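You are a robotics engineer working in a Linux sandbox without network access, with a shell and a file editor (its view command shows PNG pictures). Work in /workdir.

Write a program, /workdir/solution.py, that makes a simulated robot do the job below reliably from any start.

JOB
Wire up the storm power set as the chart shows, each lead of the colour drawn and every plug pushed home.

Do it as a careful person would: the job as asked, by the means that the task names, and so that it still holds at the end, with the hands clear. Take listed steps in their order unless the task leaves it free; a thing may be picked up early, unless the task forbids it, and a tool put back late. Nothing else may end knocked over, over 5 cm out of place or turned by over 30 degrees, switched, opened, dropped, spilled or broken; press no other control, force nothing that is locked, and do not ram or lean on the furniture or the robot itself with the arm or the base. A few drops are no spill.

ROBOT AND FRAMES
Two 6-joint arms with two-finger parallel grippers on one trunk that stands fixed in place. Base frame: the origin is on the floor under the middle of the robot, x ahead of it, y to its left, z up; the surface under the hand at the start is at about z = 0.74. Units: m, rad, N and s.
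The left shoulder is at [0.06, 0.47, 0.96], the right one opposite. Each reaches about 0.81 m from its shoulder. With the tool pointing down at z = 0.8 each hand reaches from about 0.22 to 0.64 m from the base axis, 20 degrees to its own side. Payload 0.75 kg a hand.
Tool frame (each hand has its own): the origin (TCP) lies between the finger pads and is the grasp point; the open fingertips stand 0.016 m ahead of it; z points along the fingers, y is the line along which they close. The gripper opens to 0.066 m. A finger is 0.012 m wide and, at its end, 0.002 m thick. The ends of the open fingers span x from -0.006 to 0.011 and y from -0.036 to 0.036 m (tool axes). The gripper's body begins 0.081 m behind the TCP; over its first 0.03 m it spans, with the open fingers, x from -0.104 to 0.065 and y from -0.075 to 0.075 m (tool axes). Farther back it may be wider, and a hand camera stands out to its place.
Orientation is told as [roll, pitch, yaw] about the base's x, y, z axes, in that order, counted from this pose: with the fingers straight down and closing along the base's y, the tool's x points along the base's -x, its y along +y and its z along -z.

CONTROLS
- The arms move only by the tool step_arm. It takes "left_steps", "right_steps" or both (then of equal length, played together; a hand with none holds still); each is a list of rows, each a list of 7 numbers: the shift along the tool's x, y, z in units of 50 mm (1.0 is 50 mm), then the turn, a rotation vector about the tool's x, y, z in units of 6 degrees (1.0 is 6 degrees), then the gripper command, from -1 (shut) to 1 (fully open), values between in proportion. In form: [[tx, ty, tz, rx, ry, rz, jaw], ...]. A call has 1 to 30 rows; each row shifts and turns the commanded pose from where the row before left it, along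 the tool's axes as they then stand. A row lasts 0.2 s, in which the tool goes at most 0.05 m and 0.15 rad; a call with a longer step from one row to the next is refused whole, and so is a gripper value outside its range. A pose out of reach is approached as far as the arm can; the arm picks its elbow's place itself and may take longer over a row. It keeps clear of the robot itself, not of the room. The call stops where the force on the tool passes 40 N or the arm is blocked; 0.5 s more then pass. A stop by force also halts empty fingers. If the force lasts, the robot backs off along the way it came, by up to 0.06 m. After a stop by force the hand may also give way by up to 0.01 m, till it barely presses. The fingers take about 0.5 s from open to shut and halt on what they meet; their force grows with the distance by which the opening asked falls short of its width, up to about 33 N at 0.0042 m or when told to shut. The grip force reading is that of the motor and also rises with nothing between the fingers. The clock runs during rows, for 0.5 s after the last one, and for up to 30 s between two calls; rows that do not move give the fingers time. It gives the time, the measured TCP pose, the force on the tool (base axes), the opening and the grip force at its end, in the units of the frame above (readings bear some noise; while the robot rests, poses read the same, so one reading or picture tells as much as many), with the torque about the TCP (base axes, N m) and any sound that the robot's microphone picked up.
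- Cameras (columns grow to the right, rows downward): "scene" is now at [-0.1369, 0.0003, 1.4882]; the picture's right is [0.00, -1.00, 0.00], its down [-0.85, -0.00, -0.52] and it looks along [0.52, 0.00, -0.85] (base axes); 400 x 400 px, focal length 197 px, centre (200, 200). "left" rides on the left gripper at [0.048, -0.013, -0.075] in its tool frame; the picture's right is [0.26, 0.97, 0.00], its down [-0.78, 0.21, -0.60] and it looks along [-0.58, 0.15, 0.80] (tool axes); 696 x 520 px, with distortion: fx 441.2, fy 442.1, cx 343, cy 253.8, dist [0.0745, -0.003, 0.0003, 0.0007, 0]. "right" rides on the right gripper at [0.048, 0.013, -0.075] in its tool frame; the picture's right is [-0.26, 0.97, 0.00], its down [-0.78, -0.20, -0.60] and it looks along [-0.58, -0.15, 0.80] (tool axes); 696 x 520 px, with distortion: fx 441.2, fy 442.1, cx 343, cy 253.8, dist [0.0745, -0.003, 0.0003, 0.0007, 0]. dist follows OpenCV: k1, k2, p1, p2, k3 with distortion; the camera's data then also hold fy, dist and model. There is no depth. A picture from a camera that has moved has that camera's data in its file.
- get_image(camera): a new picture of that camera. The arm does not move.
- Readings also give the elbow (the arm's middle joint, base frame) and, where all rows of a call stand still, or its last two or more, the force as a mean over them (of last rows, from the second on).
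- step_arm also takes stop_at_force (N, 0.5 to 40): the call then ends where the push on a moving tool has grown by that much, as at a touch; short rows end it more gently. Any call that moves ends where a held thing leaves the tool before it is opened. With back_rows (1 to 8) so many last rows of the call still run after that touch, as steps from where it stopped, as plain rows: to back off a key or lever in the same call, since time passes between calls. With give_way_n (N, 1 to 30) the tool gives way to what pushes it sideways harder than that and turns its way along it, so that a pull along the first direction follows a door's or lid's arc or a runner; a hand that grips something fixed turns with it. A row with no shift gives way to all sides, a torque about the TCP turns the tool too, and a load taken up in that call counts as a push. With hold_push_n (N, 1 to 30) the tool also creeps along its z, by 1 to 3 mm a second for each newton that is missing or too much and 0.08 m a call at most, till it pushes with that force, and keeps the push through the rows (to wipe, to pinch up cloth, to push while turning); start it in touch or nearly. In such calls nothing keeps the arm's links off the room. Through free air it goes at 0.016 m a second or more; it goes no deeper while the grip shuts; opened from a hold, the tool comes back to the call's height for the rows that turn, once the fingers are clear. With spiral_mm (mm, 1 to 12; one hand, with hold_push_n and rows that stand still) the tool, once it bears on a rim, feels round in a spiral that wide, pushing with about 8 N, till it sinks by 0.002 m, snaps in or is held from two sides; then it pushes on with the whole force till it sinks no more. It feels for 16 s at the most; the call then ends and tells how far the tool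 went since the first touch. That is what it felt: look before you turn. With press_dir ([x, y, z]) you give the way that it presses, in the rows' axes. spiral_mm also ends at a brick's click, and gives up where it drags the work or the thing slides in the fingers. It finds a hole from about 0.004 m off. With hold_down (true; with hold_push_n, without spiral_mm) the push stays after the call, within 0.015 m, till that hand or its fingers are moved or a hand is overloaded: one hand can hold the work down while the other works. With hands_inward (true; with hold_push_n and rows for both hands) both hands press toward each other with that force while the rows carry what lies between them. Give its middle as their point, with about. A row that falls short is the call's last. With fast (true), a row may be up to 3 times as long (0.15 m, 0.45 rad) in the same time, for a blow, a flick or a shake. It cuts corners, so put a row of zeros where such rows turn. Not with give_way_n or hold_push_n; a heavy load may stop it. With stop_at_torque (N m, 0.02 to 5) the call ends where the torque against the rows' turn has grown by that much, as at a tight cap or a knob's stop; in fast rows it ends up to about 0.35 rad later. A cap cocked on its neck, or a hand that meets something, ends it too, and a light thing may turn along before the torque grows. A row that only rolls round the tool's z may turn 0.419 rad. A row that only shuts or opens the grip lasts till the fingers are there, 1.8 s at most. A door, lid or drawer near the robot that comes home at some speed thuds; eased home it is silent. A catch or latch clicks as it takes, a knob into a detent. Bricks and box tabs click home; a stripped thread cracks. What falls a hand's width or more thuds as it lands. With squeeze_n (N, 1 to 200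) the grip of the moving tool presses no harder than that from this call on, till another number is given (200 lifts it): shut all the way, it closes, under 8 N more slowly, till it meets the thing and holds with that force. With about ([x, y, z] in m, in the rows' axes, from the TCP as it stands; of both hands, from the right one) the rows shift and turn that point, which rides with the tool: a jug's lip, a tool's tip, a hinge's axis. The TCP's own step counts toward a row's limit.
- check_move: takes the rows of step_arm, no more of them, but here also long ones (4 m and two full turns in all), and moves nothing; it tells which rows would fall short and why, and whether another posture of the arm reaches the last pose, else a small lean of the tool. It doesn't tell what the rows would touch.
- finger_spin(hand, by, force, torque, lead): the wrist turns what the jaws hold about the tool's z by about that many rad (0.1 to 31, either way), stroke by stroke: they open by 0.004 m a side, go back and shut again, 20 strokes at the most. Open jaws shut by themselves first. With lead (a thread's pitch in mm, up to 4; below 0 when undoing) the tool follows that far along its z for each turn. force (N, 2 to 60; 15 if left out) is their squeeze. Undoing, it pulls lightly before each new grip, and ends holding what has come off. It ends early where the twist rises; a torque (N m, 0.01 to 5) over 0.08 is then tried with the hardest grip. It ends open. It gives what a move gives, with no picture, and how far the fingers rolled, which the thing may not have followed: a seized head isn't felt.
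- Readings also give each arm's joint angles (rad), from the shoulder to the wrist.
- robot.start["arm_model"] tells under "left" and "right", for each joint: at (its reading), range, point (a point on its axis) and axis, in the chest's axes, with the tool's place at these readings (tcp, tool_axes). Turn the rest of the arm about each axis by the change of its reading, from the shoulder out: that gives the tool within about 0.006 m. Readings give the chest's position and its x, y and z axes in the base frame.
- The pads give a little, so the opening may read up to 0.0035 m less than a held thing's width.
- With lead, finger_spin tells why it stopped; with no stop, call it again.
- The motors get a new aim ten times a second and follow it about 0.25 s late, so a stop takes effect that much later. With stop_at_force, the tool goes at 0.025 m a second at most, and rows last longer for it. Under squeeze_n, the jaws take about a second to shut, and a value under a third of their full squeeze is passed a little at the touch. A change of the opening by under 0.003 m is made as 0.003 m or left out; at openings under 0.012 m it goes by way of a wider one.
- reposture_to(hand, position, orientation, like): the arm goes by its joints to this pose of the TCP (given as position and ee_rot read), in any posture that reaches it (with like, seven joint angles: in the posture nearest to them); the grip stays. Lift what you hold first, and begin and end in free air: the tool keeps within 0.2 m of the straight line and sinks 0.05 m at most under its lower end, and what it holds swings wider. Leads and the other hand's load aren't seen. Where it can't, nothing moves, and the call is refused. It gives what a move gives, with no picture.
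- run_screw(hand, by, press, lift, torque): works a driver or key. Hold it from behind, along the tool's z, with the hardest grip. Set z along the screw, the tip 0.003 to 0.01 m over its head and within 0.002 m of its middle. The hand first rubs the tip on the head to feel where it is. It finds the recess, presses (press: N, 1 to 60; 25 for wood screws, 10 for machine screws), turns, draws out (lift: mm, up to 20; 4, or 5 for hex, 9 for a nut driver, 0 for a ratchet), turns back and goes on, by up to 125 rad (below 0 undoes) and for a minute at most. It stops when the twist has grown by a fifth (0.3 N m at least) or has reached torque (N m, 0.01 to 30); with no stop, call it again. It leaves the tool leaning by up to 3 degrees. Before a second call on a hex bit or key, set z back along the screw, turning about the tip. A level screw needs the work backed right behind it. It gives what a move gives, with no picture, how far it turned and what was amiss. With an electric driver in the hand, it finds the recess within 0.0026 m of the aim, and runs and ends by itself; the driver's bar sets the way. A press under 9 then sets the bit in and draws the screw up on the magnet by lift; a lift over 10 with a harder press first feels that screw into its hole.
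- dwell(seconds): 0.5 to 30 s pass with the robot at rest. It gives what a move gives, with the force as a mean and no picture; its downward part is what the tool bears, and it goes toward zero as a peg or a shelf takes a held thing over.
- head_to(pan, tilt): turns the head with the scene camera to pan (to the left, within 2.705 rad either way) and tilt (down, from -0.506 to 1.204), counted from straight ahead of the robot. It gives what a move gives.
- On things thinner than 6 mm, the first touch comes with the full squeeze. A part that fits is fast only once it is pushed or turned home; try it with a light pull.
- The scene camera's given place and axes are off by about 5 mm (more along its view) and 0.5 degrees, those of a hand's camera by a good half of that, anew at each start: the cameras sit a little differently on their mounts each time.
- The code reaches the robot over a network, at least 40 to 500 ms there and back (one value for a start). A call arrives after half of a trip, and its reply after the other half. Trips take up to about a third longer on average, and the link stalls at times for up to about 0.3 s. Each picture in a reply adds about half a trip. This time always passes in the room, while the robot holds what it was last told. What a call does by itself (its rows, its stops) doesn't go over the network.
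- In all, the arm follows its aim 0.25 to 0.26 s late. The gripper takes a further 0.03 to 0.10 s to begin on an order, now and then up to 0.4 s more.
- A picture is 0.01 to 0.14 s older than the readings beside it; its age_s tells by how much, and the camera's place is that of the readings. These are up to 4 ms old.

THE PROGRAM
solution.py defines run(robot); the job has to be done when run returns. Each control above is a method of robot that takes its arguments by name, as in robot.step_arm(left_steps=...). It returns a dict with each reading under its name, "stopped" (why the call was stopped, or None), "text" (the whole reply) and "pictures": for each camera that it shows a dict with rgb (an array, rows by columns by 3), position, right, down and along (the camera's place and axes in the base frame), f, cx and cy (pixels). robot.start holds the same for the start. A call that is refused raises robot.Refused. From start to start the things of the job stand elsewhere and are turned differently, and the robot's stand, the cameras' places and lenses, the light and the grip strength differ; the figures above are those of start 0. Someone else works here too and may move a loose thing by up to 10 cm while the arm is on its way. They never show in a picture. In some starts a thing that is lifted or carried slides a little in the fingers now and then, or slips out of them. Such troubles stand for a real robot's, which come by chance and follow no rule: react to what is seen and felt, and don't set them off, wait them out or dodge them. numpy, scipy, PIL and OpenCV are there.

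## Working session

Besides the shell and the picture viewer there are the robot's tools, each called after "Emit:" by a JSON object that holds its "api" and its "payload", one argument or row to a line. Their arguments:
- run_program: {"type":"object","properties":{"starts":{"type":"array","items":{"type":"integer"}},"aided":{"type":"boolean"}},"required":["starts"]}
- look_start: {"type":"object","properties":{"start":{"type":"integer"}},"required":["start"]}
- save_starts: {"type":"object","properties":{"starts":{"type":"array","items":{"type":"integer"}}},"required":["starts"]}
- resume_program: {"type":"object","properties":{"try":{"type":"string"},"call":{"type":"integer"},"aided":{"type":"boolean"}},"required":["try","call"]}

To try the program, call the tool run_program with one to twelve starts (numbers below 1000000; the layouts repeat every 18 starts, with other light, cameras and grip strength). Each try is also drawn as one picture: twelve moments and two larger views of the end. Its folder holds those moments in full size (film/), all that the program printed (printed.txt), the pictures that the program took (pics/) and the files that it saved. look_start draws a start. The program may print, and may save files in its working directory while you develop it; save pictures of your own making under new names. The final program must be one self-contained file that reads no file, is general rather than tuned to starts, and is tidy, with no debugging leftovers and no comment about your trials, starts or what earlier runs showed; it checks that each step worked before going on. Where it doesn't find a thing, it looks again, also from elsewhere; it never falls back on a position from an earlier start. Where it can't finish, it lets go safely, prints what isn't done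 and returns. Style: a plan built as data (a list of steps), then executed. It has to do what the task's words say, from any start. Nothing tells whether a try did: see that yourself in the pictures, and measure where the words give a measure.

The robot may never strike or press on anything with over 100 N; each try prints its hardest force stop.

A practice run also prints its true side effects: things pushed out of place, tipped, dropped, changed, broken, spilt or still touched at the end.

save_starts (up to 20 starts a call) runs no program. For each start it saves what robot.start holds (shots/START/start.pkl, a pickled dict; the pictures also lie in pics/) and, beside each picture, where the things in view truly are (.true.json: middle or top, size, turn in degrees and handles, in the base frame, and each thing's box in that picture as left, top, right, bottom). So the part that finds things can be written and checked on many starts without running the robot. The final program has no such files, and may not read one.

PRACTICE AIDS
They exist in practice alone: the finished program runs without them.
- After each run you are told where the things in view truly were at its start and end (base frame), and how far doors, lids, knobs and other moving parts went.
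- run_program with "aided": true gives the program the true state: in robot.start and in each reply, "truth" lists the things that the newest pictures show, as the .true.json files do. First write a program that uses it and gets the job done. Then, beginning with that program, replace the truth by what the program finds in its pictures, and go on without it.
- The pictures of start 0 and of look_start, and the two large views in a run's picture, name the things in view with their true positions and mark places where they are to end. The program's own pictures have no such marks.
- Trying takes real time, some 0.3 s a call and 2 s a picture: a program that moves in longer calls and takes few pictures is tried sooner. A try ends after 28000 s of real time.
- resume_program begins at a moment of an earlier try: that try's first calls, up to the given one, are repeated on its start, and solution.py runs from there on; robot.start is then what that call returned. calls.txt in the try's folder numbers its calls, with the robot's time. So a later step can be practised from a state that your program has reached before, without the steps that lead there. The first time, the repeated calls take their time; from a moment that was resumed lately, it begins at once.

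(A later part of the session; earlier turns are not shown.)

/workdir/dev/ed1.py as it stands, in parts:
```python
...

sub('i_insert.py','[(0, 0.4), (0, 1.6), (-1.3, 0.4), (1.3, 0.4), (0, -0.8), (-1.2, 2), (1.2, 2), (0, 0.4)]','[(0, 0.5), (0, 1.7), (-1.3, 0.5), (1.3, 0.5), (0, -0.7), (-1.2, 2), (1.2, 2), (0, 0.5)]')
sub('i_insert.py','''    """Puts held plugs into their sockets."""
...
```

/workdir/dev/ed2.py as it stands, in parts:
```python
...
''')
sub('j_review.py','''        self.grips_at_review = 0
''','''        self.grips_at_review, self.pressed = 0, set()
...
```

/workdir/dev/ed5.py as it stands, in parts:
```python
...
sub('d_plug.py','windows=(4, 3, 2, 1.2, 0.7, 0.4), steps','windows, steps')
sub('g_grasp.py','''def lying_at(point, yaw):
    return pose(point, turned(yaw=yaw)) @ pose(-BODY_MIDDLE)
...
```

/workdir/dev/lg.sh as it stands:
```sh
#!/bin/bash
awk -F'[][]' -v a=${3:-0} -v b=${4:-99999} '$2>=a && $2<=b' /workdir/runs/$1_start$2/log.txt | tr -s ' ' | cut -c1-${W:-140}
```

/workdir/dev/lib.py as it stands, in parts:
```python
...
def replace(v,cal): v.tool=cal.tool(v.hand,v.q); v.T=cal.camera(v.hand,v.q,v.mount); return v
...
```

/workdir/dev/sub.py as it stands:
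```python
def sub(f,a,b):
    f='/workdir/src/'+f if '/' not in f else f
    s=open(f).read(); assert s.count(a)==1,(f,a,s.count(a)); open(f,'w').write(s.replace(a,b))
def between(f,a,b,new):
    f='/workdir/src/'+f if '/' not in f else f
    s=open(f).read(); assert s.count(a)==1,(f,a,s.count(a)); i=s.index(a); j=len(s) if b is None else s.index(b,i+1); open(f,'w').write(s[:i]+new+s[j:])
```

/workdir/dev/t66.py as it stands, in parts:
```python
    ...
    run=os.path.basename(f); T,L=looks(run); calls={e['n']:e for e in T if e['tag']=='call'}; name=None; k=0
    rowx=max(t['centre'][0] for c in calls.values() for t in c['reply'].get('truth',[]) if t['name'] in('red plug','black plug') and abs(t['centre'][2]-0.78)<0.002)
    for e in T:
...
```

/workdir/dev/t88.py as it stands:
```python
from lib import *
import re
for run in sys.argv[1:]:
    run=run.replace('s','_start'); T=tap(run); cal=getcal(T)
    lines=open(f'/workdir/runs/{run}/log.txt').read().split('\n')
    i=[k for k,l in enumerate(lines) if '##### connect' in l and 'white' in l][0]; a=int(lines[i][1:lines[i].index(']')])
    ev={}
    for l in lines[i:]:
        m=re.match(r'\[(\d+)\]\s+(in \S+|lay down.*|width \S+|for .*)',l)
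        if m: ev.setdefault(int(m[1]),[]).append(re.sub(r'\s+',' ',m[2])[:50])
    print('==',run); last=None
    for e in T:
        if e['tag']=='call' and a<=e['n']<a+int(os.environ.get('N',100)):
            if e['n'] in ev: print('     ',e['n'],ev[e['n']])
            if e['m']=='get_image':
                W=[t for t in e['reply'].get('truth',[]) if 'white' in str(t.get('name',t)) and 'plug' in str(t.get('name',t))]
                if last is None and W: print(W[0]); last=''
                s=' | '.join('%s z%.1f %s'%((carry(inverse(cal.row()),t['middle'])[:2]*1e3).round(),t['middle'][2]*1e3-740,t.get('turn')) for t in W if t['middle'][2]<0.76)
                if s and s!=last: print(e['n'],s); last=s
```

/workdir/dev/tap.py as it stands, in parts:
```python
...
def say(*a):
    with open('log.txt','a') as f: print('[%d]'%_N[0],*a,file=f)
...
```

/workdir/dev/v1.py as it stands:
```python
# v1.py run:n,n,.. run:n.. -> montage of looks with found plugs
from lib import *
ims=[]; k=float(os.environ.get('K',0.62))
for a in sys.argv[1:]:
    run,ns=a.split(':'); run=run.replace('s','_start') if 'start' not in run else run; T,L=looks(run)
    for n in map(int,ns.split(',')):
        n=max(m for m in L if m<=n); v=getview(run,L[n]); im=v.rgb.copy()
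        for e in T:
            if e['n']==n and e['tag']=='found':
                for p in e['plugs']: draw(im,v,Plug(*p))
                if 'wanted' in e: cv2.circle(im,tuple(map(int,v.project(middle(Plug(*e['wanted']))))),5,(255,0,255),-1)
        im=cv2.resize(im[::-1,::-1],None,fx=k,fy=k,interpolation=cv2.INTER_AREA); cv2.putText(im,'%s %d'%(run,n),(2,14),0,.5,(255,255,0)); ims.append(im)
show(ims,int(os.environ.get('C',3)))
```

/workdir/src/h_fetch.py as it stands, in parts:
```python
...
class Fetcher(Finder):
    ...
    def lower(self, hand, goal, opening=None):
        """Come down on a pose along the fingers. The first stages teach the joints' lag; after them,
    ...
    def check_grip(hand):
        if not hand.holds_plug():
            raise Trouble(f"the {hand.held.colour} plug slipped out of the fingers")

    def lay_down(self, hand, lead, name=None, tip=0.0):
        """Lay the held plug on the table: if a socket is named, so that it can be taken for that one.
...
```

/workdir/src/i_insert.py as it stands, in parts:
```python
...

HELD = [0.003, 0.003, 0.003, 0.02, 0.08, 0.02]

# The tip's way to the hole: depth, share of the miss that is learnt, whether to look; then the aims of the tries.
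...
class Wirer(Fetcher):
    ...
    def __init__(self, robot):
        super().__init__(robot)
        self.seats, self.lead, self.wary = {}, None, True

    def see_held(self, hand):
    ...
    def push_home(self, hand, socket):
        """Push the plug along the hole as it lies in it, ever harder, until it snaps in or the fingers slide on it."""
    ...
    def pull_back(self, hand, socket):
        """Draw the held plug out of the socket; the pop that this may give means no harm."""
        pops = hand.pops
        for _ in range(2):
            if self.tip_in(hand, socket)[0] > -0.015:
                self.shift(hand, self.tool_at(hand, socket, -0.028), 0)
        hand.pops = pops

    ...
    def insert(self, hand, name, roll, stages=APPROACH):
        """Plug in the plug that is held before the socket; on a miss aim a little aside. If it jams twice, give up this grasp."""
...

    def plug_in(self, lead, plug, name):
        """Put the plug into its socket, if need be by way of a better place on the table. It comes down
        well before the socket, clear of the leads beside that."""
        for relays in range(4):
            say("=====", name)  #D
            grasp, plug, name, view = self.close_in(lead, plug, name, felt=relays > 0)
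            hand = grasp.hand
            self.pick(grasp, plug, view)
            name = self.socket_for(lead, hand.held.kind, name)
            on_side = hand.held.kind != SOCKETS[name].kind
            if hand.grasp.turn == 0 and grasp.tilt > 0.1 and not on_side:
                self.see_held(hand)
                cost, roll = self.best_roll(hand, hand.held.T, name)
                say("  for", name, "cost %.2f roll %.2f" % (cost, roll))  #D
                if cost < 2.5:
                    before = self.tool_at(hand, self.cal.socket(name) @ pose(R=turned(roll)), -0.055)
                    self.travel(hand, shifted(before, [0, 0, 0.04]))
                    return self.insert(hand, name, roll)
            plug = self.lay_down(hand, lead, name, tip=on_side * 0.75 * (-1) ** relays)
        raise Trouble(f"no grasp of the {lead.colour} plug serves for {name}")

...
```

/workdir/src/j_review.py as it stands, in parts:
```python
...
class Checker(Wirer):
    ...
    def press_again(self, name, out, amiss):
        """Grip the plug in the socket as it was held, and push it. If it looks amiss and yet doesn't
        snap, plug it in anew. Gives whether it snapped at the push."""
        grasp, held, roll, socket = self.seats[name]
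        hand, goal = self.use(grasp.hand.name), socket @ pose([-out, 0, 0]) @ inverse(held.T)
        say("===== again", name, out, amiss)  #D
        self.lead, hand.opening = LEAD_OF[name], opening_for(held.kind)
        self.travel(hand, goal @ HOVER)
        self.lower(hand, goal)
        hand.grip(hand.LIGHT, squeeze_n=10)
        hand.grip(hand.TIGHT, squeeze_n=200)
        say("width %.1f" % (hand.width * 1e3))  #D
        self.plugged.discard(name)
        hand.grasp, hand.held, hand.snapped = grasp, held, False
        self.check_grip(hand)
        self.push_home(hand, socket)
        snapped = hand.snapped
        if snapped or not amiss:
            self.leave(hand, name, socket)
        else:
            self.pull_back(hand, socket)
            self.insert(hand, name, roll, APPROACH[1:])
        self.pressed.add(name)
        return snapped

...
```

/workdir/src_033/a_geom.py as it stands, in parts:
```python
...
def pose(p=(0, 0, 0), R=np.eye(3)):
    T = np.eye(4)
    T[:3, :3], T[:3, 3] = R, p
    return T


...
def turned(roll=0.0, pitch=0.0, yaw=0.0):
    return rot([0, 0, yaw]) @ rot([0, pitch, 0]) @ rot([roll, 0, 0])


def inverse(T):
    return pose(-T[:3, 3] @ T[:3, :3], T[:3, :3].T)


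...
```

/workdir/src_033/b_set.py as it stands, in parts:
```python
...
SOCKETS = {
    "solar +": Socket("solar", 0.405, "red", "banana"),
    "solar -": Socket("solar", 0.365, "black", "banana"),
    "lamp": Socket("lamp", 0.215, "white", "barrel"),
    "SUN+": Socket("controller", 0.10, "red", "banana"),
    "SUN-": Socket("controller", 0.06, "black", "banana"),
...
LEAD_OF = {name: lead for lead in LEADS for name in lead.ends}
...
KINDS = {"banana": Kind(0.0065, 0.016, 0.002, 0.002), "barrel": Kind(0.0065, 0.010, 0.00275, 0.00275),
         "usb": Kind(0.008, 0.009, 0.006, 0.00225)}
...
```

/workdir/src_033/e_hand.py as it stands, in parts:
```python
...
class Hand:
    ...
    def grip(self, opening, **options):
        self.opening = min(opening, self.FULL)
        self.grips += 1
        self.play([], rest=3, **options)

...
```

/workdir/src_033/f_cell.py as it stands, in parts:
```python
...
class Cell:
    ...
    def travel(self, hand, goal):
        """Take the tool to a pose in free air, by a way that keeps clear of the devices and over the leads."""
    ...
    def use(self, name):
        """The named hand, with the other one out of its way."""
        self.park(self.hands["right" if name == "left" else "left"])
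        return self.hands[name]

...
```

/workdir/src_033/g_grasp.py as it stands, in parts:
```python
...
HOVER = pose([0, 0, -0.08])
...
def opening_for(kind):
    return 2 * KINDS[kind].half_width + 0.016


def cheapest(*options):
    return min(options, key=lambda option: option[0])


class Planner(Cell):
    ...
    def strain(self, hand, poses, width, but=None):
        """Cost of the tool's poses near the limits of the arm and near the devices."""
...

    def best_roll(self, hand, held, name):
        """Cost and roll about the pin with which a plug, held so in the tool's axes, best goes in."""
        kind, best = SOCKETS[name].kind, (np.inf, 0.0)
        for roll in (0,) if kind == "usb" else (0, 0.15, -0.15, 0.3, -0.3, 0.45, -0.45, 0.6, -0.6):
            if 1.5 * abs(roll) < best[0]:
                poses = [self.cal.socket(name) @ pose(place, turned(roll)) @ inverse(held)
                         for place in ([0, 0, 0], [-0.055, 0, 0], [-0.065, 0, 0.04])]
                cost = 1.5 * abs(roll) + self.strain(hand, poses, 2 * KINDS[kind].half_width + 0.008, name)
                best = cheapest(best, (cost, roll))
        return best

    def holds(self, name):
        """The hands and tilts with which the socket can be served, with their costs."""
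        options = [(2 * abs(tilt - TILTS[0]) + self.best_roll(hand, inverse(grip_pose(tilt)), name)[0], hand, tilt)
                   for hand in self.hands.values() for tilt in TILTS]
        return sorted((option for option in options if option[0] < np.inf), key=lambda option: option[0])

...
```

```bash
cd /workdir/dev; python3 - <<'E'
import re
s=open('t88.py').read()
s=s.replace("t['middle']","t['centre']").replace("t.get('turn')","t.get('yaw')")
open('t88.py','w').write(s)
E
N=140 python3 t88.py 034s162 034s174 034s180 2>&1 | cut -c1-170
```

```text
== 034_start162
{'name': 'white plug', 'centre': [0.462, -0.132, 0.746], 'size': [0.013, 0.013, 0.048], 'yaw': -159.0, 'tilt': 90, 'foot_top_z': [0.74, 0.753]}
231 [ -79. -137.] z6.0 -159.0 | [-123. -154.] z6.0 -160.0
      238 ['width 11.9']
      240 ['for lamp cost inf roll 0.00', 'lay down [-150. -40. -33.5] -69.0 (0.2, 0, 0.0)']
240 [-123. -154.] z6.0 -160.0
250 [-141.  -93.] z15.0 -149.0 | [-123. -154.] z6.0 -159.0
      264 ['width 5.3']
265 [-126. -115.] z12.0 -110.0 | [-122. -156.] z6.0 -161.0
270 [-142. -112.] z13.0 -131.0 | [-123. -157.] z6.0 -152.0
      277 ['width 15.0']
      279 ['for LAMP cost inf roll 0.00', 'lay down [-190. -80. -33.5] -61.0 (0.2, 0, 0.0)']
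279 [-142. -104.] z9.0 -123.0
289 [-147. -108.] z7.0 -147.0 | [-196.  -92.] z10.0 -165.0
      296 ['width 19.6']
297 [-147. -108.] z7.0 -147.0 | [-197.  -89.] z18.0 -166.0
302 [-147. -108.] z6.0 -148.0 | [-224.  -87.] z10.0 171.0
      310 ['width 11.9']
      312 ['for lamp cost 0.00 roll 0.00']
312 [-224.  -87.] z10.0 170.0
316 [-160.    8.] z8.0 -143.0
318 [-160.    9.] z8.0 -149.0
      332 ['in lamp']
334 [-159.   11.] z8.0 -149.0
      349 ['width 11.9']
      350 ['lay down [-150. 40. -33.5] -82.0 (0.43, 0.75, 0.0)']
359 [-145.   46.] z9.0 46.0
== 034_start174
{'name': 'white plug', 'centre': [0.482, -0.214, 0.746], 'size': [0.013, 0.013, 0.048], 'yaw': -169.0, 'tilt': 90, 'foot_top_z': [0.74, 0.753]}
165 [ -69. -122.] z6.0 -169.0 | [-116. -130.] z6.0 -169.0
      172 ['width 12.0']
      173 ['lay down [-190. 120. -33.5] -78.0 (0.0, 0, 0.0)']
183 [-196.  111.] z9.0 153.0 | [-119. -106.] z6.0 -164.0
      196 ['width 12.0']
      198 ['for lamp cost 0.00 roll 0.00']
198 [-124.  -92.] z9.0 -164.0
203 [-128.  -30.] z8.0 -27.0
      217 ['in lamp']
      235 ['width 12.0']
      236 ['lay down [-110. -80. -33.5] -98.0 (0.27, 0.75, 0.0']
247 [-126.  -40.] z7.0 -155.0
      264 ['width 4.4']
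265 [-119.  -15.] z9.0 -130.0
269 [-119.  -15.] z8.0 -126.0
      279 ['width 12.0']
      280 ['lay down [-150. -0. -33.5] -36.0 (0.35, 0.75, 0.0)']
291 [-157.  -17.] z10.0 51.0
      300 ['width 20.2']
301 [-148.  -19.] z15.0 58.0
== 034_start180
{'name': 'white plug', 'centre': [0.463, -0.133, 0.746], 'size': [0.013, 0.013, 0.048], 'yaw': -159.0, 'tilt': 90, 'foot_top_z': [0.74, 0.753]}
169 [ -78. -137.] z6.0 -159.0 | [-124. -154.] z6.0 -159.0
      179 ['width 11.8']
      182 ['for lamp cost inf roll 0.00', 'lay down [-150. -40. -33.5] -69.0 (0.2, 0, 0.0)']
182 [-124. -154.] z6.0 -160.0
192 [-155.  -47.] z9.0 -153.0 | [-124. -154.] z6.0 -159.0
      204 ['width 11.8']
      207 ['for lamp cost 0.00 roll 0.00']
207 [-136. -131.] z6.0 -145.0
211 [-149.  -27.] z6.0 -174.0
      224 ['in lamp']
227 [-149.  -26.] z6.0 -174.0
      242 ['width 14.9']
      245 ['for LAMP cost 0.00 roll 0.00']
      263 ['in LAMP']
      274 ['width 11.8']
      275 ['lay down [-110. -240. -33.5] 121.0 (0.6, 0, 3.1415']
      292 ['width 11.8']
      294 ['for battery + cost 0.00 roll 0.00']
```

```bash
cd /workdir/dev; cat t84.py; cat v7.py; ls ../runs | tr '\n' ' '; ls ../shots | tr '\n' ' '
```

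```text
# barrel first: costs in all layouts; which lead lies on top
from lib import *
RUNS='033s144 030s127 033s146 033s147 033s148 033s149 033s150 033s151 033s152 030s135 033s154 030s137 033s156 033s157 030s122 030s123 033s160 030s125'.split()
class R:
    def __init__(s,st): s.start=st
def setup(run):
    run=run.replace('s','_start'); T,L=looks(run)
    end=min([int(l[1:l.index(']')]) for l in open(f'/workdir/runs/{run}/log.txt') if '##### connect' in l])
    w=Checker(R(T[0]['reply'])); w.cal=getcal(T,end)
    ns=sorted({e['n'] for e in T if e['tag']=='found' and e['n']<=end})
    for e in T:
        if e['tag']=='found' and e['n']<=end: w.remember([Plug(*p) for p in e['plugs']])
    return run,T,L,w,ns
def say(*a): pass
def note(*a,**k): pass
if __name__=='__main__':
  for r in RUNS:
    run,T,L,w,ns=setup(r); lead=LEAD_OF['lamp']; w.plugged={'SUN+','SUN-','solar +','solar -'}
    o=[]
    for p in sorted(w.plugs_of(lead),key=lambda p:p.kind):
        name='lamp' if p.kind=='barrel' else 'LAMP'; holds=w.holds(name)
        c,g=w.direct_grasp(p.T,p.kind,holds); m,g2=w.relay_grasp(p.T,p.kind,w.places_for(lead,p,name))
        f=lambda g: g and (g.hand.name,np.round(g[1:],2))
        o.append('%s %s %d direct %.1f %s relay %.1f %s'%(p.kind,(w.in_row(middle(p))[:2]*1e3).round(),np.degrees(heading(p.T)),c,f(g),m,f(g2)))
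    print('L%d'%(int(run.split('start')[1])%18),o[0],'| usb',o[1].split('direct')[1][:5],flush=True)
# top-down mosaic of the survey pictures
from lib import *
ims=[]; st=float(os.environ.get('S',0.0014))
for run in sys.argv[1:]:
    run=run.replace('s','_start'); T,L=looks(run)
    end=min([int(l[1:l.index(']')]) for l in open(f'/workdir/runs/{run}/log.txt') if '##### connect' in l])
    ns=sorted({e['n'] for e in T if e['tag']=='found' and e['n']<=end}); cal=getcal(T,end)
    P=carry(cal.row(),grid(np.arange(0.02,-0.33,-st),np.arange(0.54,-0.54,-st),[-0.037])[:,:,0])
    acc=np.zeros(P.shape); best=np.zeros(P.shape[:2])
    for n in ns:
        v=replace(getview(run,L[n]),cal); u=v.project(P); w=(sample(v.free,u)>0.99)/norm(P-v.T[:3,3],axis=-1)
        m=w>best; acc[m]=sample(v.rgb,u)[m]; best[m]=w[m]
    cv2.putText(acc,'%s L%d'%(run,int(run.split('start')[1])%18),(2,14),0,.5,(255,255,0))
    for s in SOCKETS.values(): cv2.circle(acc,(int((0.54-s.y)/st),int(0.02/st)),3,(0,255,255),-1)
    ims.append(acc)
show(ims,2)
002_start0 003_start0 003_start13 003_start6 004_start0 005_start0 006_start0 006_start20 006_start40 007_start0 007_start14 007_start4 007_start7 008_start0 008_start4 008_start7 009_start0 009_start4 009_start7 010_start0 010_start1 010_start2 010_start3 010_start4 010_start5 010_start6 010_start7 010_start8 011_start1 011_start12 011_start8 012_start8 013_start1 014_start1 015_start1 016_start1 017_start12 018_start8 019_start8 020_start1 020_start12 020_start16 020_start8 021_start1 022_start0 023_start0 024_start0 024_start10 024_start12 024_start16 024_start3 024_start8 025_start12 026_start0 026_start1 026_start12 026_start2 026_start3 026_start5 026_start6 026_start7 027_start2 028_start0 028_start1 028_start10 028_start12 028_start3 028_start6 029_start108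 029_start109 029_start110 029_start111 029_start112 029_start113 029_start114 029_start115 029_start116 029_start117 029_start118 029_start119 030_start120 030_start121 030_start122 030_start123 030_start124 030_start125 030_start126 030_start127 030_start130 030_start134 030_start135 030_start137 031_start126 032_start126 033_start144 033_start146 033_start147 033_start148 033_start149 033_start150 033_start151 033_start152 033_start154 033_start156 033_start157 033_start160 034_start153 034_start155 034_start158 034_start159 034_start162 034_start166 034_start167 034_start174 034_start175 034_start180 034_start198 034_start216 0 1 10 11 12 13 14 15 16 17 2 3 4 5 6 7 8 9 
```

```bash
cd /workdir; W=170 dev/lg.sh 034 198 240 470 | grep -v -E ' at |push|socket|lower|landings|room|down \[' | head -120
```

```text
[240] gentle 12.5 9.6
[241] width 12.1 ['barrel'] 29.8
[243] held 0.80 [0.68 0.15 1.16] [-2.36 -2.01 -0.21] w 12.1
[243] for lamp cost inf roll 0.00
[250] ===== lamp
[253] near left [0.57 0. 0. ] usb 0.75 moved 116 turn 0.02 [-126.32 -153.16 -35.17] -68.0
[253] direct 3.30 relay 3.16
[256] near right [0.2 0. 0. ] usb 0.85 moved 2 turn 0.00 [-126.33 -151.21 -34.43] -68.0
[256] crowded False 0 0.0 0.0
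[262] gentle 15.2 9.5
[263] width 14.8 ['usb'] 32.9
[265] held 0.89 [-1.25 0.7 0.65] [-1.58 -0.09 0.05] w 14.8
[265] for LAMP cost inf roll 0.00
[272] ===== LAMP
[275] near left [0.43 0. 0. ] usb 0.71 moved 7 turn 0.08 [-151.36 -39.67 -26.98] -63.0
[275] crowded True 0.008 128.0 25.0
[284] gentle 19.1 7.8
[285] lifted 19.1
[285] width 19.1 [] 7.6
[287] TROUBLE the fingers didn't close on the white plug alone
[289] choose [('0.71 0.2', 'usb', array([-133., -20.]), 'LAMP'), ('0.86 0.4', 'barrel', array([-144., -92.]), 'lamp')]
[289] ===== lamp
[291] near left [0.57 0. 0. ] barrel 0.73 moved 9 turn 0.02 [-135.92 -94.2 -35.06] -34.0
[291] crowded False 0 1.0 0.0
[297] gentle 16.4 9.0
[298] lifted 16.4
[301] squared 15.2 -0.5
[302] width 12.1 ['barrel'] 26.3
[304] held 0.71 [-2.99 -0.7 -0.37] [ 0.77 -5.45 -0.03] w 12.1
[304] for lamp cost 0.44 roll 0.00
[308] held 0.75 [-0.49 0.2 0.81] [ 1.03 -0.59 -0.38] w 12.1
[310] held 0.76 [-0.64 0.1 -0.3 ] [ 0.44 1.34 -0.02] w 12.1
[312] enter [-4.08 0.72 -0.76] [0. 0.]
[321] in lamp
[321] choose [('0.71 0.2', 'usb', array([-133., -20.]), 'LAMP')]
[321] ===== LAMP
[323] near left [0.43 0. 0. ] barrel 0.68 moved 73 turn 0.24 [-95.68 42.91 -32.53] -50.0
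[325] near left [0.43 0. 0. ] usb 0.69 moved 4 turn 0.05 [-95.07 41.88 -36.04] -47.0
[325] crowded True 0.0 88.0 62.0
[334] gentle 10.1 0.6
[335] width 7.4 [] 4.6
[336] TROUBLE the fingers didn't close on the white plug alone
[341] search ('LAMP', 'lamp') 0 0 ['0.71']
[341] choose [('0.78 0.2', 'usb', array([-87., 41.]), 'LAMP')]
[341] ===== LAMP
[343] near left [0.43 0. 0. ] barrel 0.67 moved 3 turn 0.02 [-89.33 40.74 -32.06] -64.0
[343] crowded True 0.0 64.0 49.0
[350] gentle 12.5 8.9
[351] width 12.1 ['barrel'] 29.6
[351] draw back
[360] ===== LAMP
[362] near left [0.43 0. 0. ] usb 0.89 moved 29 turn 0.66 [-167.06 16.51 -33.76] -26.0
[364] near left [0.43 0. 0. ] usb 0.78 moved 2 turn 0.01 [-165.96 18.49 -32.75] -26.0
[364] crowded True 0.008 63.0 50.0
[372] gentle 15.2 9.9
[373] width 14.8 ['usb'] 33.0
[374] TROUBLE the left arm stopped: stopped in row 6 (left hand): the held thing left the tool; the commanded pose is now the measured one
[380] search ('LAMP', 'lamp') 0 0 ['0.73']
[380] choose [('0.73 0.2', 'barrel', array([-154., -13.]), 'LAMP')]
[380] ===== LAMP
[382] near left [0.43 0. 0. ] usb 0.79 moved 7 turn 0.06 [-158.29 -12.23 -28.23] 18.0
[382] crowded True 0.0 183.0 56.0
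[389] gentle 18.7 7.1
[390] TROUBLE the left arm stopped: stopped in row 4 (left hand): the held thing left the tool; the commanded pose is now the measured one
[394] choose [('0.79 0.2', 'usb', array([-158., -12.]), 'LAMP')]
[394] ===== LAMP
[396] TROUBLE the white plug isn't where it was
[399] search ('LAMP', 'lamp') 0 0 ['0.57']
[402] search ('LAMP', 'lamp') 0 0.15 ['0.57']
[405] search ('LAMP', 'lamp') 0 -0.15 ['0.57']
[408] search ('LAMP', 'lamp') 0 0.3 ['0.57']
[411] search ('LAMP', 'lamp') 0 -0.3 ['0.57']
[413] search ('LAMP', 'lamp') 0.7 0 ['0.58']
[413] choose [('0.79 0.2', 'usb', array([-146., -12.]), 'LAMP')]
[413] ===== LAMP
[416] near left [0.43 0. 0. ] usb 0.73 moved 5 turn 0.00 [-148.76 -13.39 -28.73] 23.0
[416] crowded True 0.016 152.0 13.0
[426] gentle 10.1 2.5
[427] width 5.5 [] 3.3
[428] TROUBLE the fingers didn't close on the white plug alone
[433] search ('LAMP', 'lamp') 0 0 ['0.54']
[436] search ('LAMP', 'lamp') 0 0.15 ['0.54']
[439] search ('LAMP', 'lamp') 0 -0.15 ['0.54']
[442] search ('LAMP', 'lamp') 0 0.3 ['0.54']
[445] search ('LAMP', 'lamp') 0 -0.3 ['0.54']
[447] search ('LAMP', 'lamp') 0.7 0 ['0.66']
[447] choose [('0.87 0.2', 'usb', array([-151., -9.]), 'LAMP')]
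[447] ===== LAMP
[450] near left [0.43 0. 0. ] usb 0.78 moved 2 turn 0.01 [-150.34 -9.4 -31.24] 23.0
[450] crowded True 0.024 181.0 22.0
[460] gentle 19.9 8.6
[461] lifted 19.5
[461] width 19.5 [] 8.3
[463] TROUBLE the fingers didn't close on the white plug alone
[465] choose [('0.78 0.2', 'usb', array([-169., 10.]), 'LAMP')]
[465] ===== LAMP
[465] TROUBLE the white plug is hemmed in
[465] FAILED the white plug is hemmed in
[465] ##### connect (Lead(colour='red', ends=('BAT+', 'battery +'), side=-1),) 1185.4
[465] choose [('0.95 3.5', 'banana', array([ -24., -263.]), 'battery +'), ('0.95 1.3', 'banana', array([ -65., -287.]), 'BAT+')]
[465] ===== battery +
[465] direct 3.45 relay 3.63
[468] near right [ 0.2 -0.45 -0.3 ] banana 0.94 moved 2 turn 0.00 [ -23.29 -264.52 -32.45] 120.0
[468] crowded False 0 2.0 0.0
```

```bash
cd /workdir/dev; rm -f ../v/a.png; K=0.7 C=3 python3 v1.py 034s198:243,253,275,291,323,364,382,416,450
```

```text
(no output)
```

View /workdir/v/a.png

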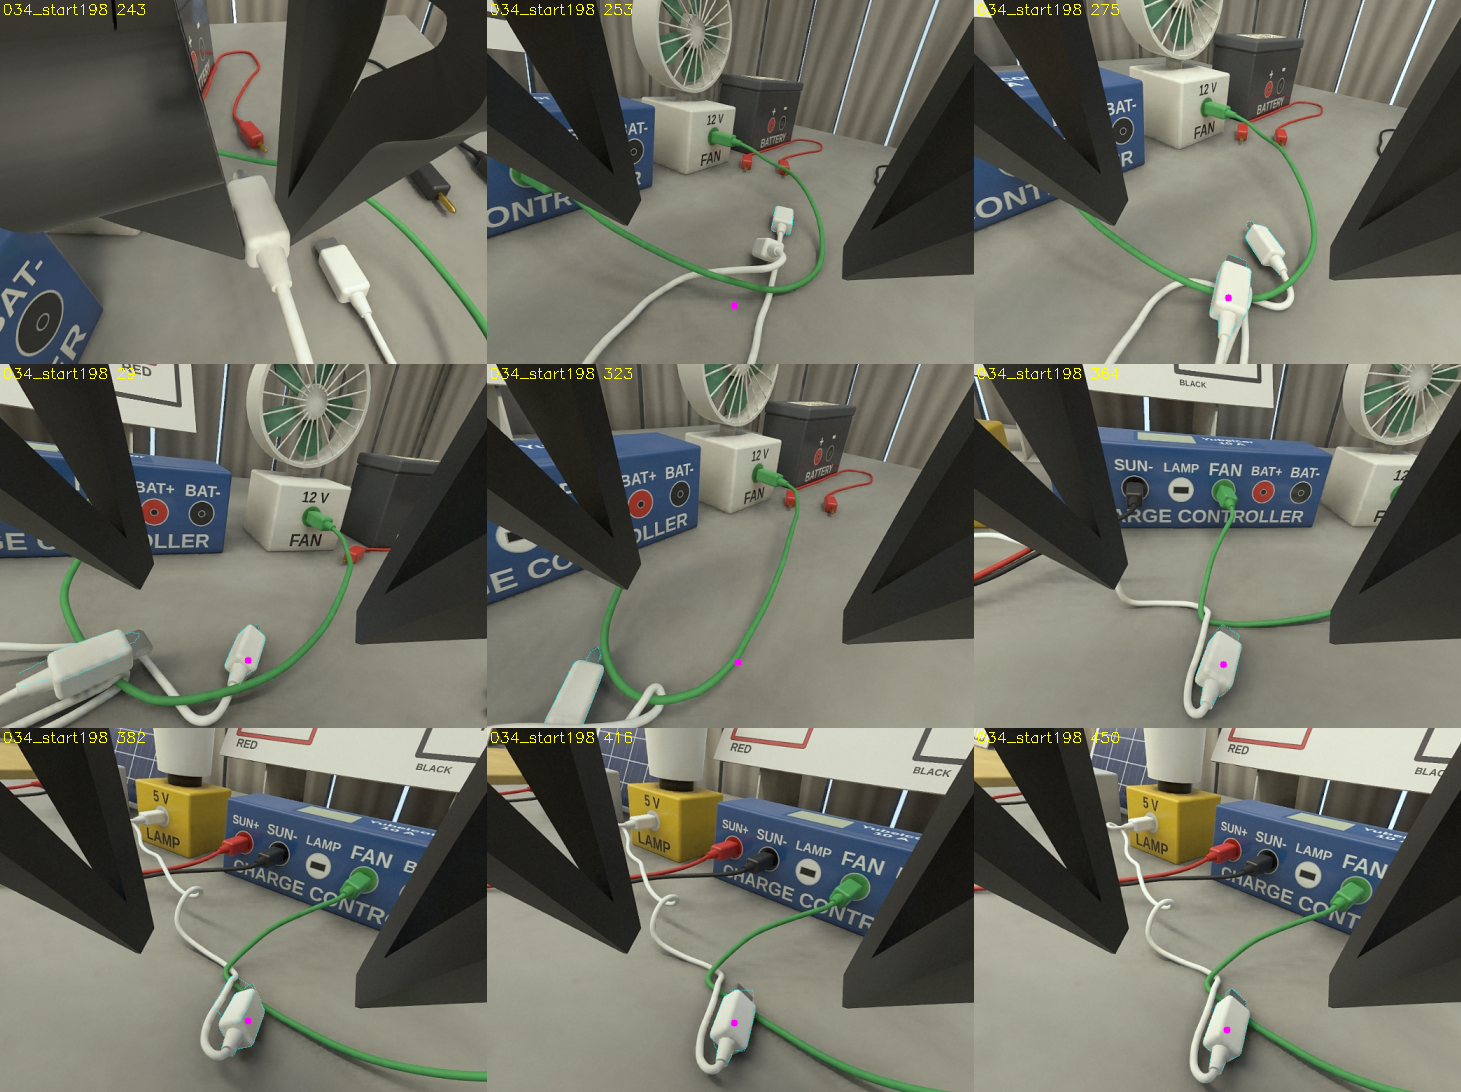

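```bash
cd /workdir/dev; rm -f ../v/a.png; S=0.0015 python3 v7.py 034s180 030s127 033s146 033s147 034s166 034s167 033s150 033s151 033s152 034s153 ; python3 t84.py
```

```text
L0 barrel [ -82. -134.] -68 direct inf None relay 0.0 ('right', array([0.2, 0. , 0. ])) | usb  3.3 
L1 barrel [-52.   7.] -114 direct 2.0 ('left', array([0.27, 0.1 , 0.3 ])) relay 0.3 ('left', array([0. , 0.1, 0. ])) | usb  0.2 
L2 barrel [-51. -44.] -128 direct 2.8 ('left', array([0.27, 0.3 , 0.3 ])) relay 0.4 ('right', array([0.4 , 0.  , 3.14])) | usb  0.3 
L3 barrel [-45. -96.] -79 direct inf None relay 0.1 ('right', array([0.2, 0. , 0. ])) | usb  0.0 
L4 barrel [-79. -74.] -82 direct inf None relay 0.0 ('right', array([0.2, 0. , 0. ])) | usb  0.0 
L5 barrel [-64.  27.] -117 direct 1.8 ('left', array([0.27, 0.1 , 0.  ])) relay 0.1 ('right', array([0., 0., 0.])) | usb  0.8 
L6 barrel [ -67. -111.] -107 direct 1.3 ('right', array([0.27, 0.1 , 0.  ])) relay 0.1 ('right', array([0., 0., 0.])) | usb  0.0 
L7 barrel [-47. -91.] -120 direct inf None relay 0.2 ('right', array([-0.2,  0. ,  0. ])) | usb  1.5 
L8 barrel [-59. -32.] -86 direct 1.1 ('left', array([0.5, 0.2, 0. ])) relay 0.1 ('right', array([0., 0., 0.])) | usb  0.0 
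L9 usb [ -69. -118.] -101 direct 3.1 ('left', array([0.64, 0.45, 0.3 ])) relay 0.1 ('right', array([-0.2,  0. ,  0. ])) | usb  3.1 
L10 barrel [-110.    5.] -90 direct 0.4 ('left', array([0.57, 0.  , 0.  ])) relay 0.0 ('right', array([0.2, 0. , 0. ])) | usb  0.0 
L11 barrel [-47. -71.] -55 direct 0.6 ('left', array([0.64, 0.  , 0.  ])) relay 0.4 ('left', array([0.6, 0.1, 0. ])) | usb  0.6 
L12 barrel [ -64. -113.] -77 direct inf None relay 0.3 ('right', array([0., 0., 0.])) | usb  0.0 
L13 barrel [ -30. -124.] -91 direct 2.2 ('right', array([0.43, 0.3 , 0.  ])) relay 1.0 ('right', array([0.2, 0.3, 0. ])) | usb  0.2 
L14 barrel [-58.  -4.] -64 direct 3.2 ('left', array([ 0.64,  0.45, -0.3 ])) relay 0.1 ('right', array([0., 0., 0.])) | usb  0.0 
L15 barrel [ -36. -104.] -104 direct inf None relay 0.9 ('right', array([0. , 0.2, 0. ])) | usb  0.2 
L16 barrel [-66. -16.] -102 direct 2.3 ('left', array([0.64, 0.3 , 0.3 ])) relay 0.1 ('right', array([0., 0., 0.])) | usb  0.3 
L17 barrel [-117.  -23.] -121 direct 0.8 ('left', array([0.5, 0. , 0. ])) relay 0.0 ('left', array([0.2, 0. , 0. ])) | usb  0.0 
```

View /workdir/v/a.png

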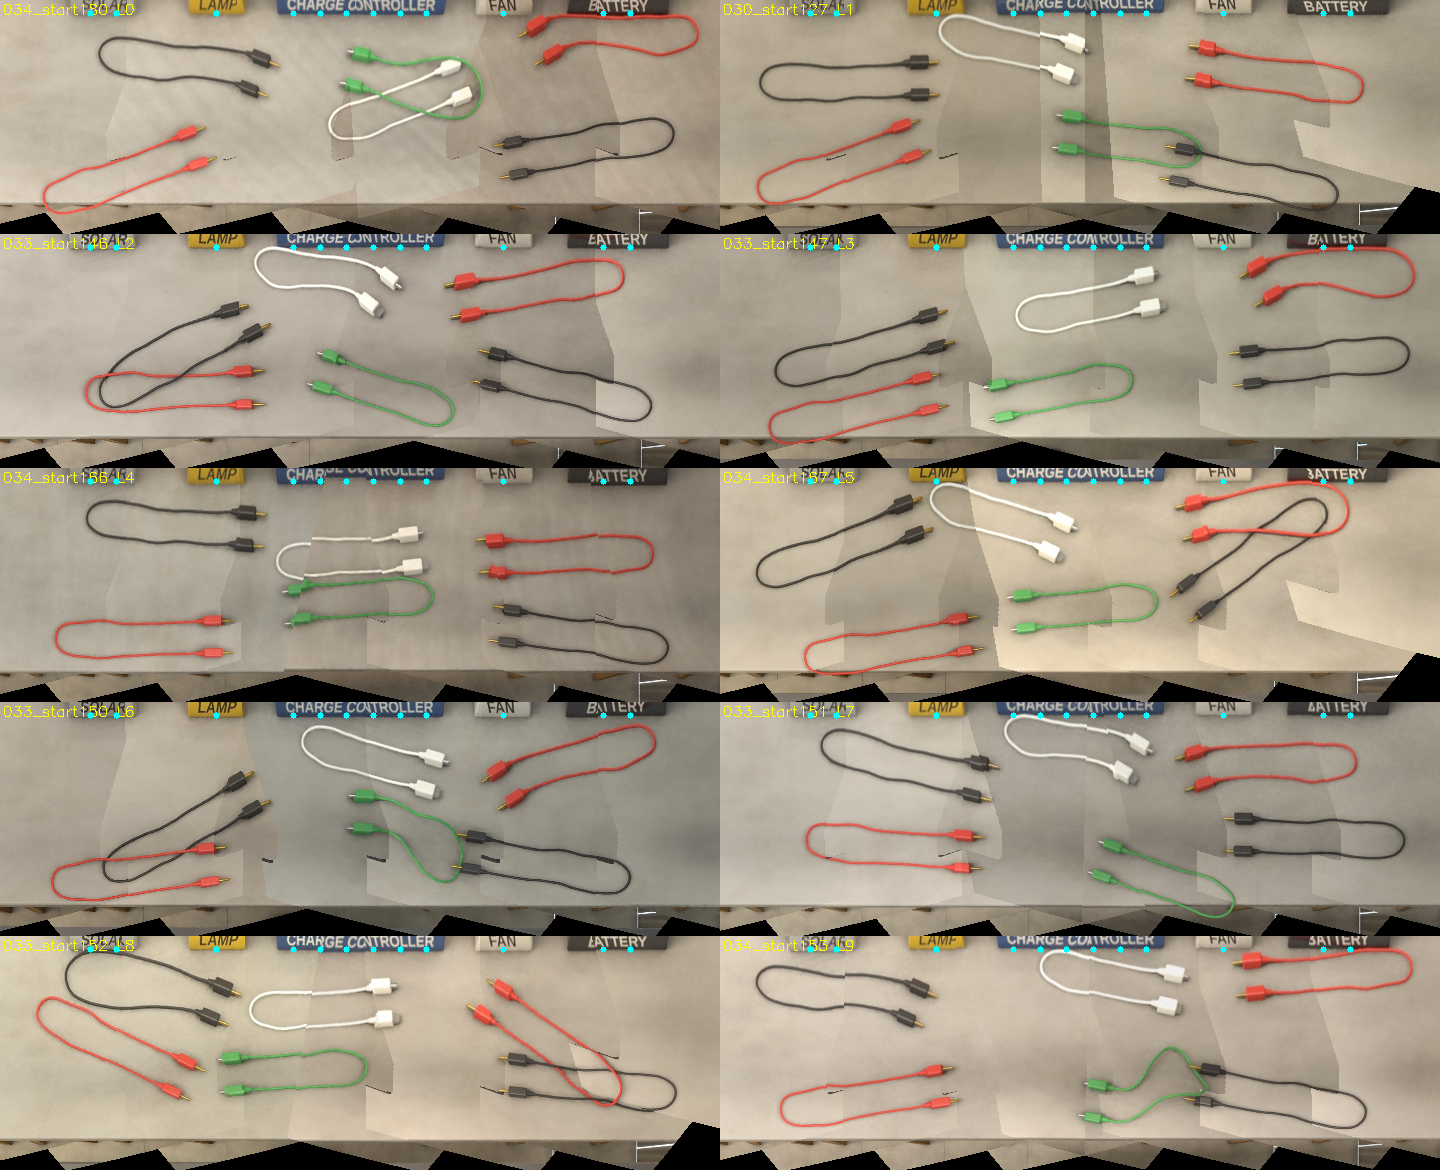

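```bash
cd /workdir; cp -r src src_034; python3 - <<'E'
import sys; sys.path.insert(0,'dev'); from sub import *
sub('i_insert.py','''        self.seats, self.lead, self.wary = {}, None, True
''','''        self.seats, self.lead, self.wary, self.tips = {}, None, True, 0
''')
sub('i_insert.py','''    def plug_in(self, lead, plug, name):''','''    def regrip(self, name, out=0.0):
        """Grip the plug in a socket as it was held on its way in. Gives the hand."""
        grasp, held, _, socket = self.seats[name]
        hand, goal = self.use(grasp.hand.name), socket @ pose([-out, 0, 0]) @ inverse(held.T)
        self.lead, hand.opening = LEAD_OF[name], opening_for(held.kind)
        self.travel(hand, goal @ HOVER)
        self.lower(hand, goal)
        hand.grip(hand.LIGHT, squeeze_n=10)
        hand.grip(hand.TIGHT, squeeze_n=200)
        say("width %.1f" % (hand.width * 1e3))  #D
        self.plugged.discard(name)
        hand.grasp, hand.held, hand.snapped = grasp, held, False
        self.check_grip(hand)
        return hand

    def twist(self, name, way):
        """Plug a round plug in anew, rolled that way as far as the hand can, so that its lead twists."""
        grasp, held, _, socket = self.seats[name]
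        for roll in way * np.arange(1.0, 0.4, -0.1):
            if self.roll_cost(grasp.hand, held.T, name, roll) < 0.5:
                say("===== twist", name, roll)  #D
                hand = self.regrip(name)
                self.pull_back(hand, socket)
                return self.insert(hand, name, roll)

    def turn_over(self, hand, lead, name):
        """Lay down a flat plug that is held on its side, so that it tips onto its face. Each second time,
        twist its lead that way from the other end, since the lead's spring may be what keeps it on its side."""
        self.tips += 1
        way = -(-1) ** (self.tips // 2) * WAY
        plug = self.lay_down(hand, lead, name, tip=0.75 * way)
        if self.tips % 2 == 0:
            for end in self.plugged.intersection(lead.ends):
                self.twist(end, -way)
        return plug

    def plug_in(self, lead, plug, name):''')
sub('i_insert.py','''            plug = self.lay_down(hand, lead, name, tip=on_side * 0.75 * (-1) ** relays)''','''            plug = (self.turn_over if on_side else self.lay_down)(hand, lead, name)''')
sub('i_insert.py','HELD = [','WAY = 1\nHELD = [')
between('j_review.py','''        grasp, held, roll, socket = self.seats[name]''','''        self.push_home(hand, socket)''','''        say("===== again", name, out, amiss)  #D
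        hand, (_, _, roll, socket) = self.regrip(name, out), self.seats[name]
''')
between('g_grasp.py','''    def best_roll(self''','''    def holds(self''','''    def roll_cost(self, hand, held, name, roll):
        """Cost of plugging in a plug, held so in the tool's axes, with that roll about its pin."""
        poses = [self.cal.socket(name) @ pose(place, turned(roll)) @ inverse(held)
                 for place in ([0, 0, 0], [-0.055, 0, 0], [-0.065, 0, 0.04])]
        return self.strain(hand, poses, 2 * KINDS[SOCKETS[name].kind].half_width + 0.008, name)

    def best_roll(self, hand, held, name):
        """Cost and roll with which such a plug best goes in."""
        best = np.inf, 0.0
        for roll in (0,) if SOCKETS[name].kind == "usb" else (0, 0.15, -0.15, 0.3, -0.3, 0.45, -0.45, 0.6, -0.6):
            if 1.5 * abs(roll) < best[0]:
                best = cheapest(best, (1.5 * abs(roll) + self.roll_cost(hand, held, name, roll), roll))
        return best

''')
E
cat dev/sub.py; sed -n '/def press_again/,/def review/p' src/j_review.py; W=150 dev/lg.sh 034 174 196 335 | grep -v -E ' at |push|socket|lower|landings|room|down \['
```

```text
def sub(f,a,b):
    f='/workdir/src/'+f if '/' not in f else f
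    s=open(f).read(); assert s.count(a)==1,(f,a,s.count(a)); open(f,'w').write(s.replace(a,b))
def between(f,a,b,new):
    f='/workdir/src/'+f if '/' not in f else f
    s=open(f).read(); assert s.count(a)==1,(f,a,s.count(a)); i=s.index(a); j=len(s) if b is None else s.index(b,i+1); open(f,'w').write(s[:i]+new+s[j:])
    def press_again(self, name, out, amiss):
        """Grip the plug in the socket as it was held, and push it. If it looks amiss and yet doesn't
        snap, plug it in anew. Gives whether it snapped at the push."""
        say("===== again", name, out, amiss)  #D
        hand, (_, _, roll, socket) = self.regrip(name, out), self.seats[name]
        self.push_home(hand, socket)
        snapped = hand.snapped
        if snapped or not amiss:
            self.leave(hand, name, socket)
        else:
            self.pull_back(hand, socket)
            self.insert(hand, name, roll, APPROACH[1:])
        self.pressed.add(name)
        return snapped

    def review(self):
[196] width 12.0 ['barrel'] 23.5
[198] held 0.67 [-1.26 -0.12 -4.21] [ 2.26 -1.01 0.61] w 12.0
[198] for lamp cost 0.00 roll 0.00
[203] held 0.82 [-0.86 -0.54 0.23] [ 1.31 -1.14 -0.22] w 12.0
[205] held 0.75 [-0.09 0.04 -0.25] [ 1.09 0.06 -0.2 ] w 12.0
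[207] enter [-4.45 -0.34 -0.54] [0. 0.]
[217] in lamp
[217] choose [('0.93 0.0', 'usb', array([-108., -124.]), 'LAMP')]
[217] ===== LAMP
[220] TROUBLE the white plug isn't where it was
[222] search ('LAMP', 'lamp') 0 0 []
[224] search ('LAMP', 'lamp') 0 0.15 ['0.87']
[224] choose [('0.87 0.2', 'usb', array([-122., -22.]), 'LAMP')]
[224] ===== LAMP
[226] near right [0.27 0. 0. ] barrel 0.81 moved 3 turn 0.01 [-121.18 -24.37 -32.15] -98.0
[226] crowded True 0.016 54.0 0.0
[234] gentle 12.4 9.3
[235] width 12.0 ['barrel'] 23.8
[244] ===== LAMP
[247] TROUBLE the white plug isn't where it was
[249] search ('LAMP', 'lamp') 0 0 ['0.71']
[249] choose [('0.71 0.0', 'usb', array([-120., -32.]), 'LAMP')]
[249] ===== LAMP
[251] near right [0.35 0. 0. ] usb 0.72 moved 2 turn 0.04 [-119.24 -34.02 -34.66] -64.0
[251] crowded True 0.024 57.0 33.0
[259] gentle 17.4 10.6
[260] lifted 17.4
[263] squared 8.6 0.5
[264] width 4.4 [] 0.2
[265] TROUBLE the fingers didn't close on the white plug alone
[269] search ('LAMP', 'lamp') 0 0 ['0.73']
[269] choose [('0.73 0.0', 'barrel', array([-114., -7.]), 'LAMP')]
[269] ===== LAMP
[271] near right [0.35 0. 0. ] usb 0.73 moved 1 turn 0.09 [-113.24 -7.96 -32.97] -36.0
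[271] crowded True 0.0 34.0 26.0
[278] gentle 12.4 8.3
[279] width 12.0 ['barrel'] 23.9
[288] ===== LAMP
[291] near right [0.35 0. 0. ] usb 0.82 moved 10 turn 0.05 [-150.24 -10.28 -31.73] -38.0
[291] crowded True 0.008 104.0 0.0
[299] gentle 20.2 9.1
[300] lifted 20.2
[300] width 20.2 [] 9.7
[302] TROUBLE the fingers didn't close on the white plug alone
[304] choose [('0.82 0.0', 'usb', array([-174., -23.]), 'LAMP')]
[304] ===== LAMP
[306] near right [0.35 0. 0. ] usb 0.82 moved 9 turn 0.07 [-164.57 -24.59 -32.81] -42.0
[306] crowded True 0.0 64.0 28.0
[313] gentle 19.5 10.3
[314] lifted 19.5
[314] width 19.5 [] 9.8
[316] TROUBLE the fingers didn't close on the white plug alone
[318] choose [('0.82 0.0', 'usb', array([-189., -36.]), 'LAMP')]
[318] ===== LAMP
[318] TROUBLE the white plug is hemmed in
[324] tug left [-188.95 -36.03 -33.5 ] [-166.95 70.97 -33.5 ] -113.0 [45. 77.94 0. ]
[333] cord 2 [-167.95 82.97 -33.5 ] -124.0 2.3 10.9
[335] HEARD pop
[335] tugged 2.3 [ 5.9 -7.2 -1.5]
```

```bash
cd /workdir/dev; rm -f ../v/a.png; K=0.7 C=3 python3 v1.py 034s174:165,183,186,224,226,249,269,291,306,320,322,335
```

```text
(no output)
```

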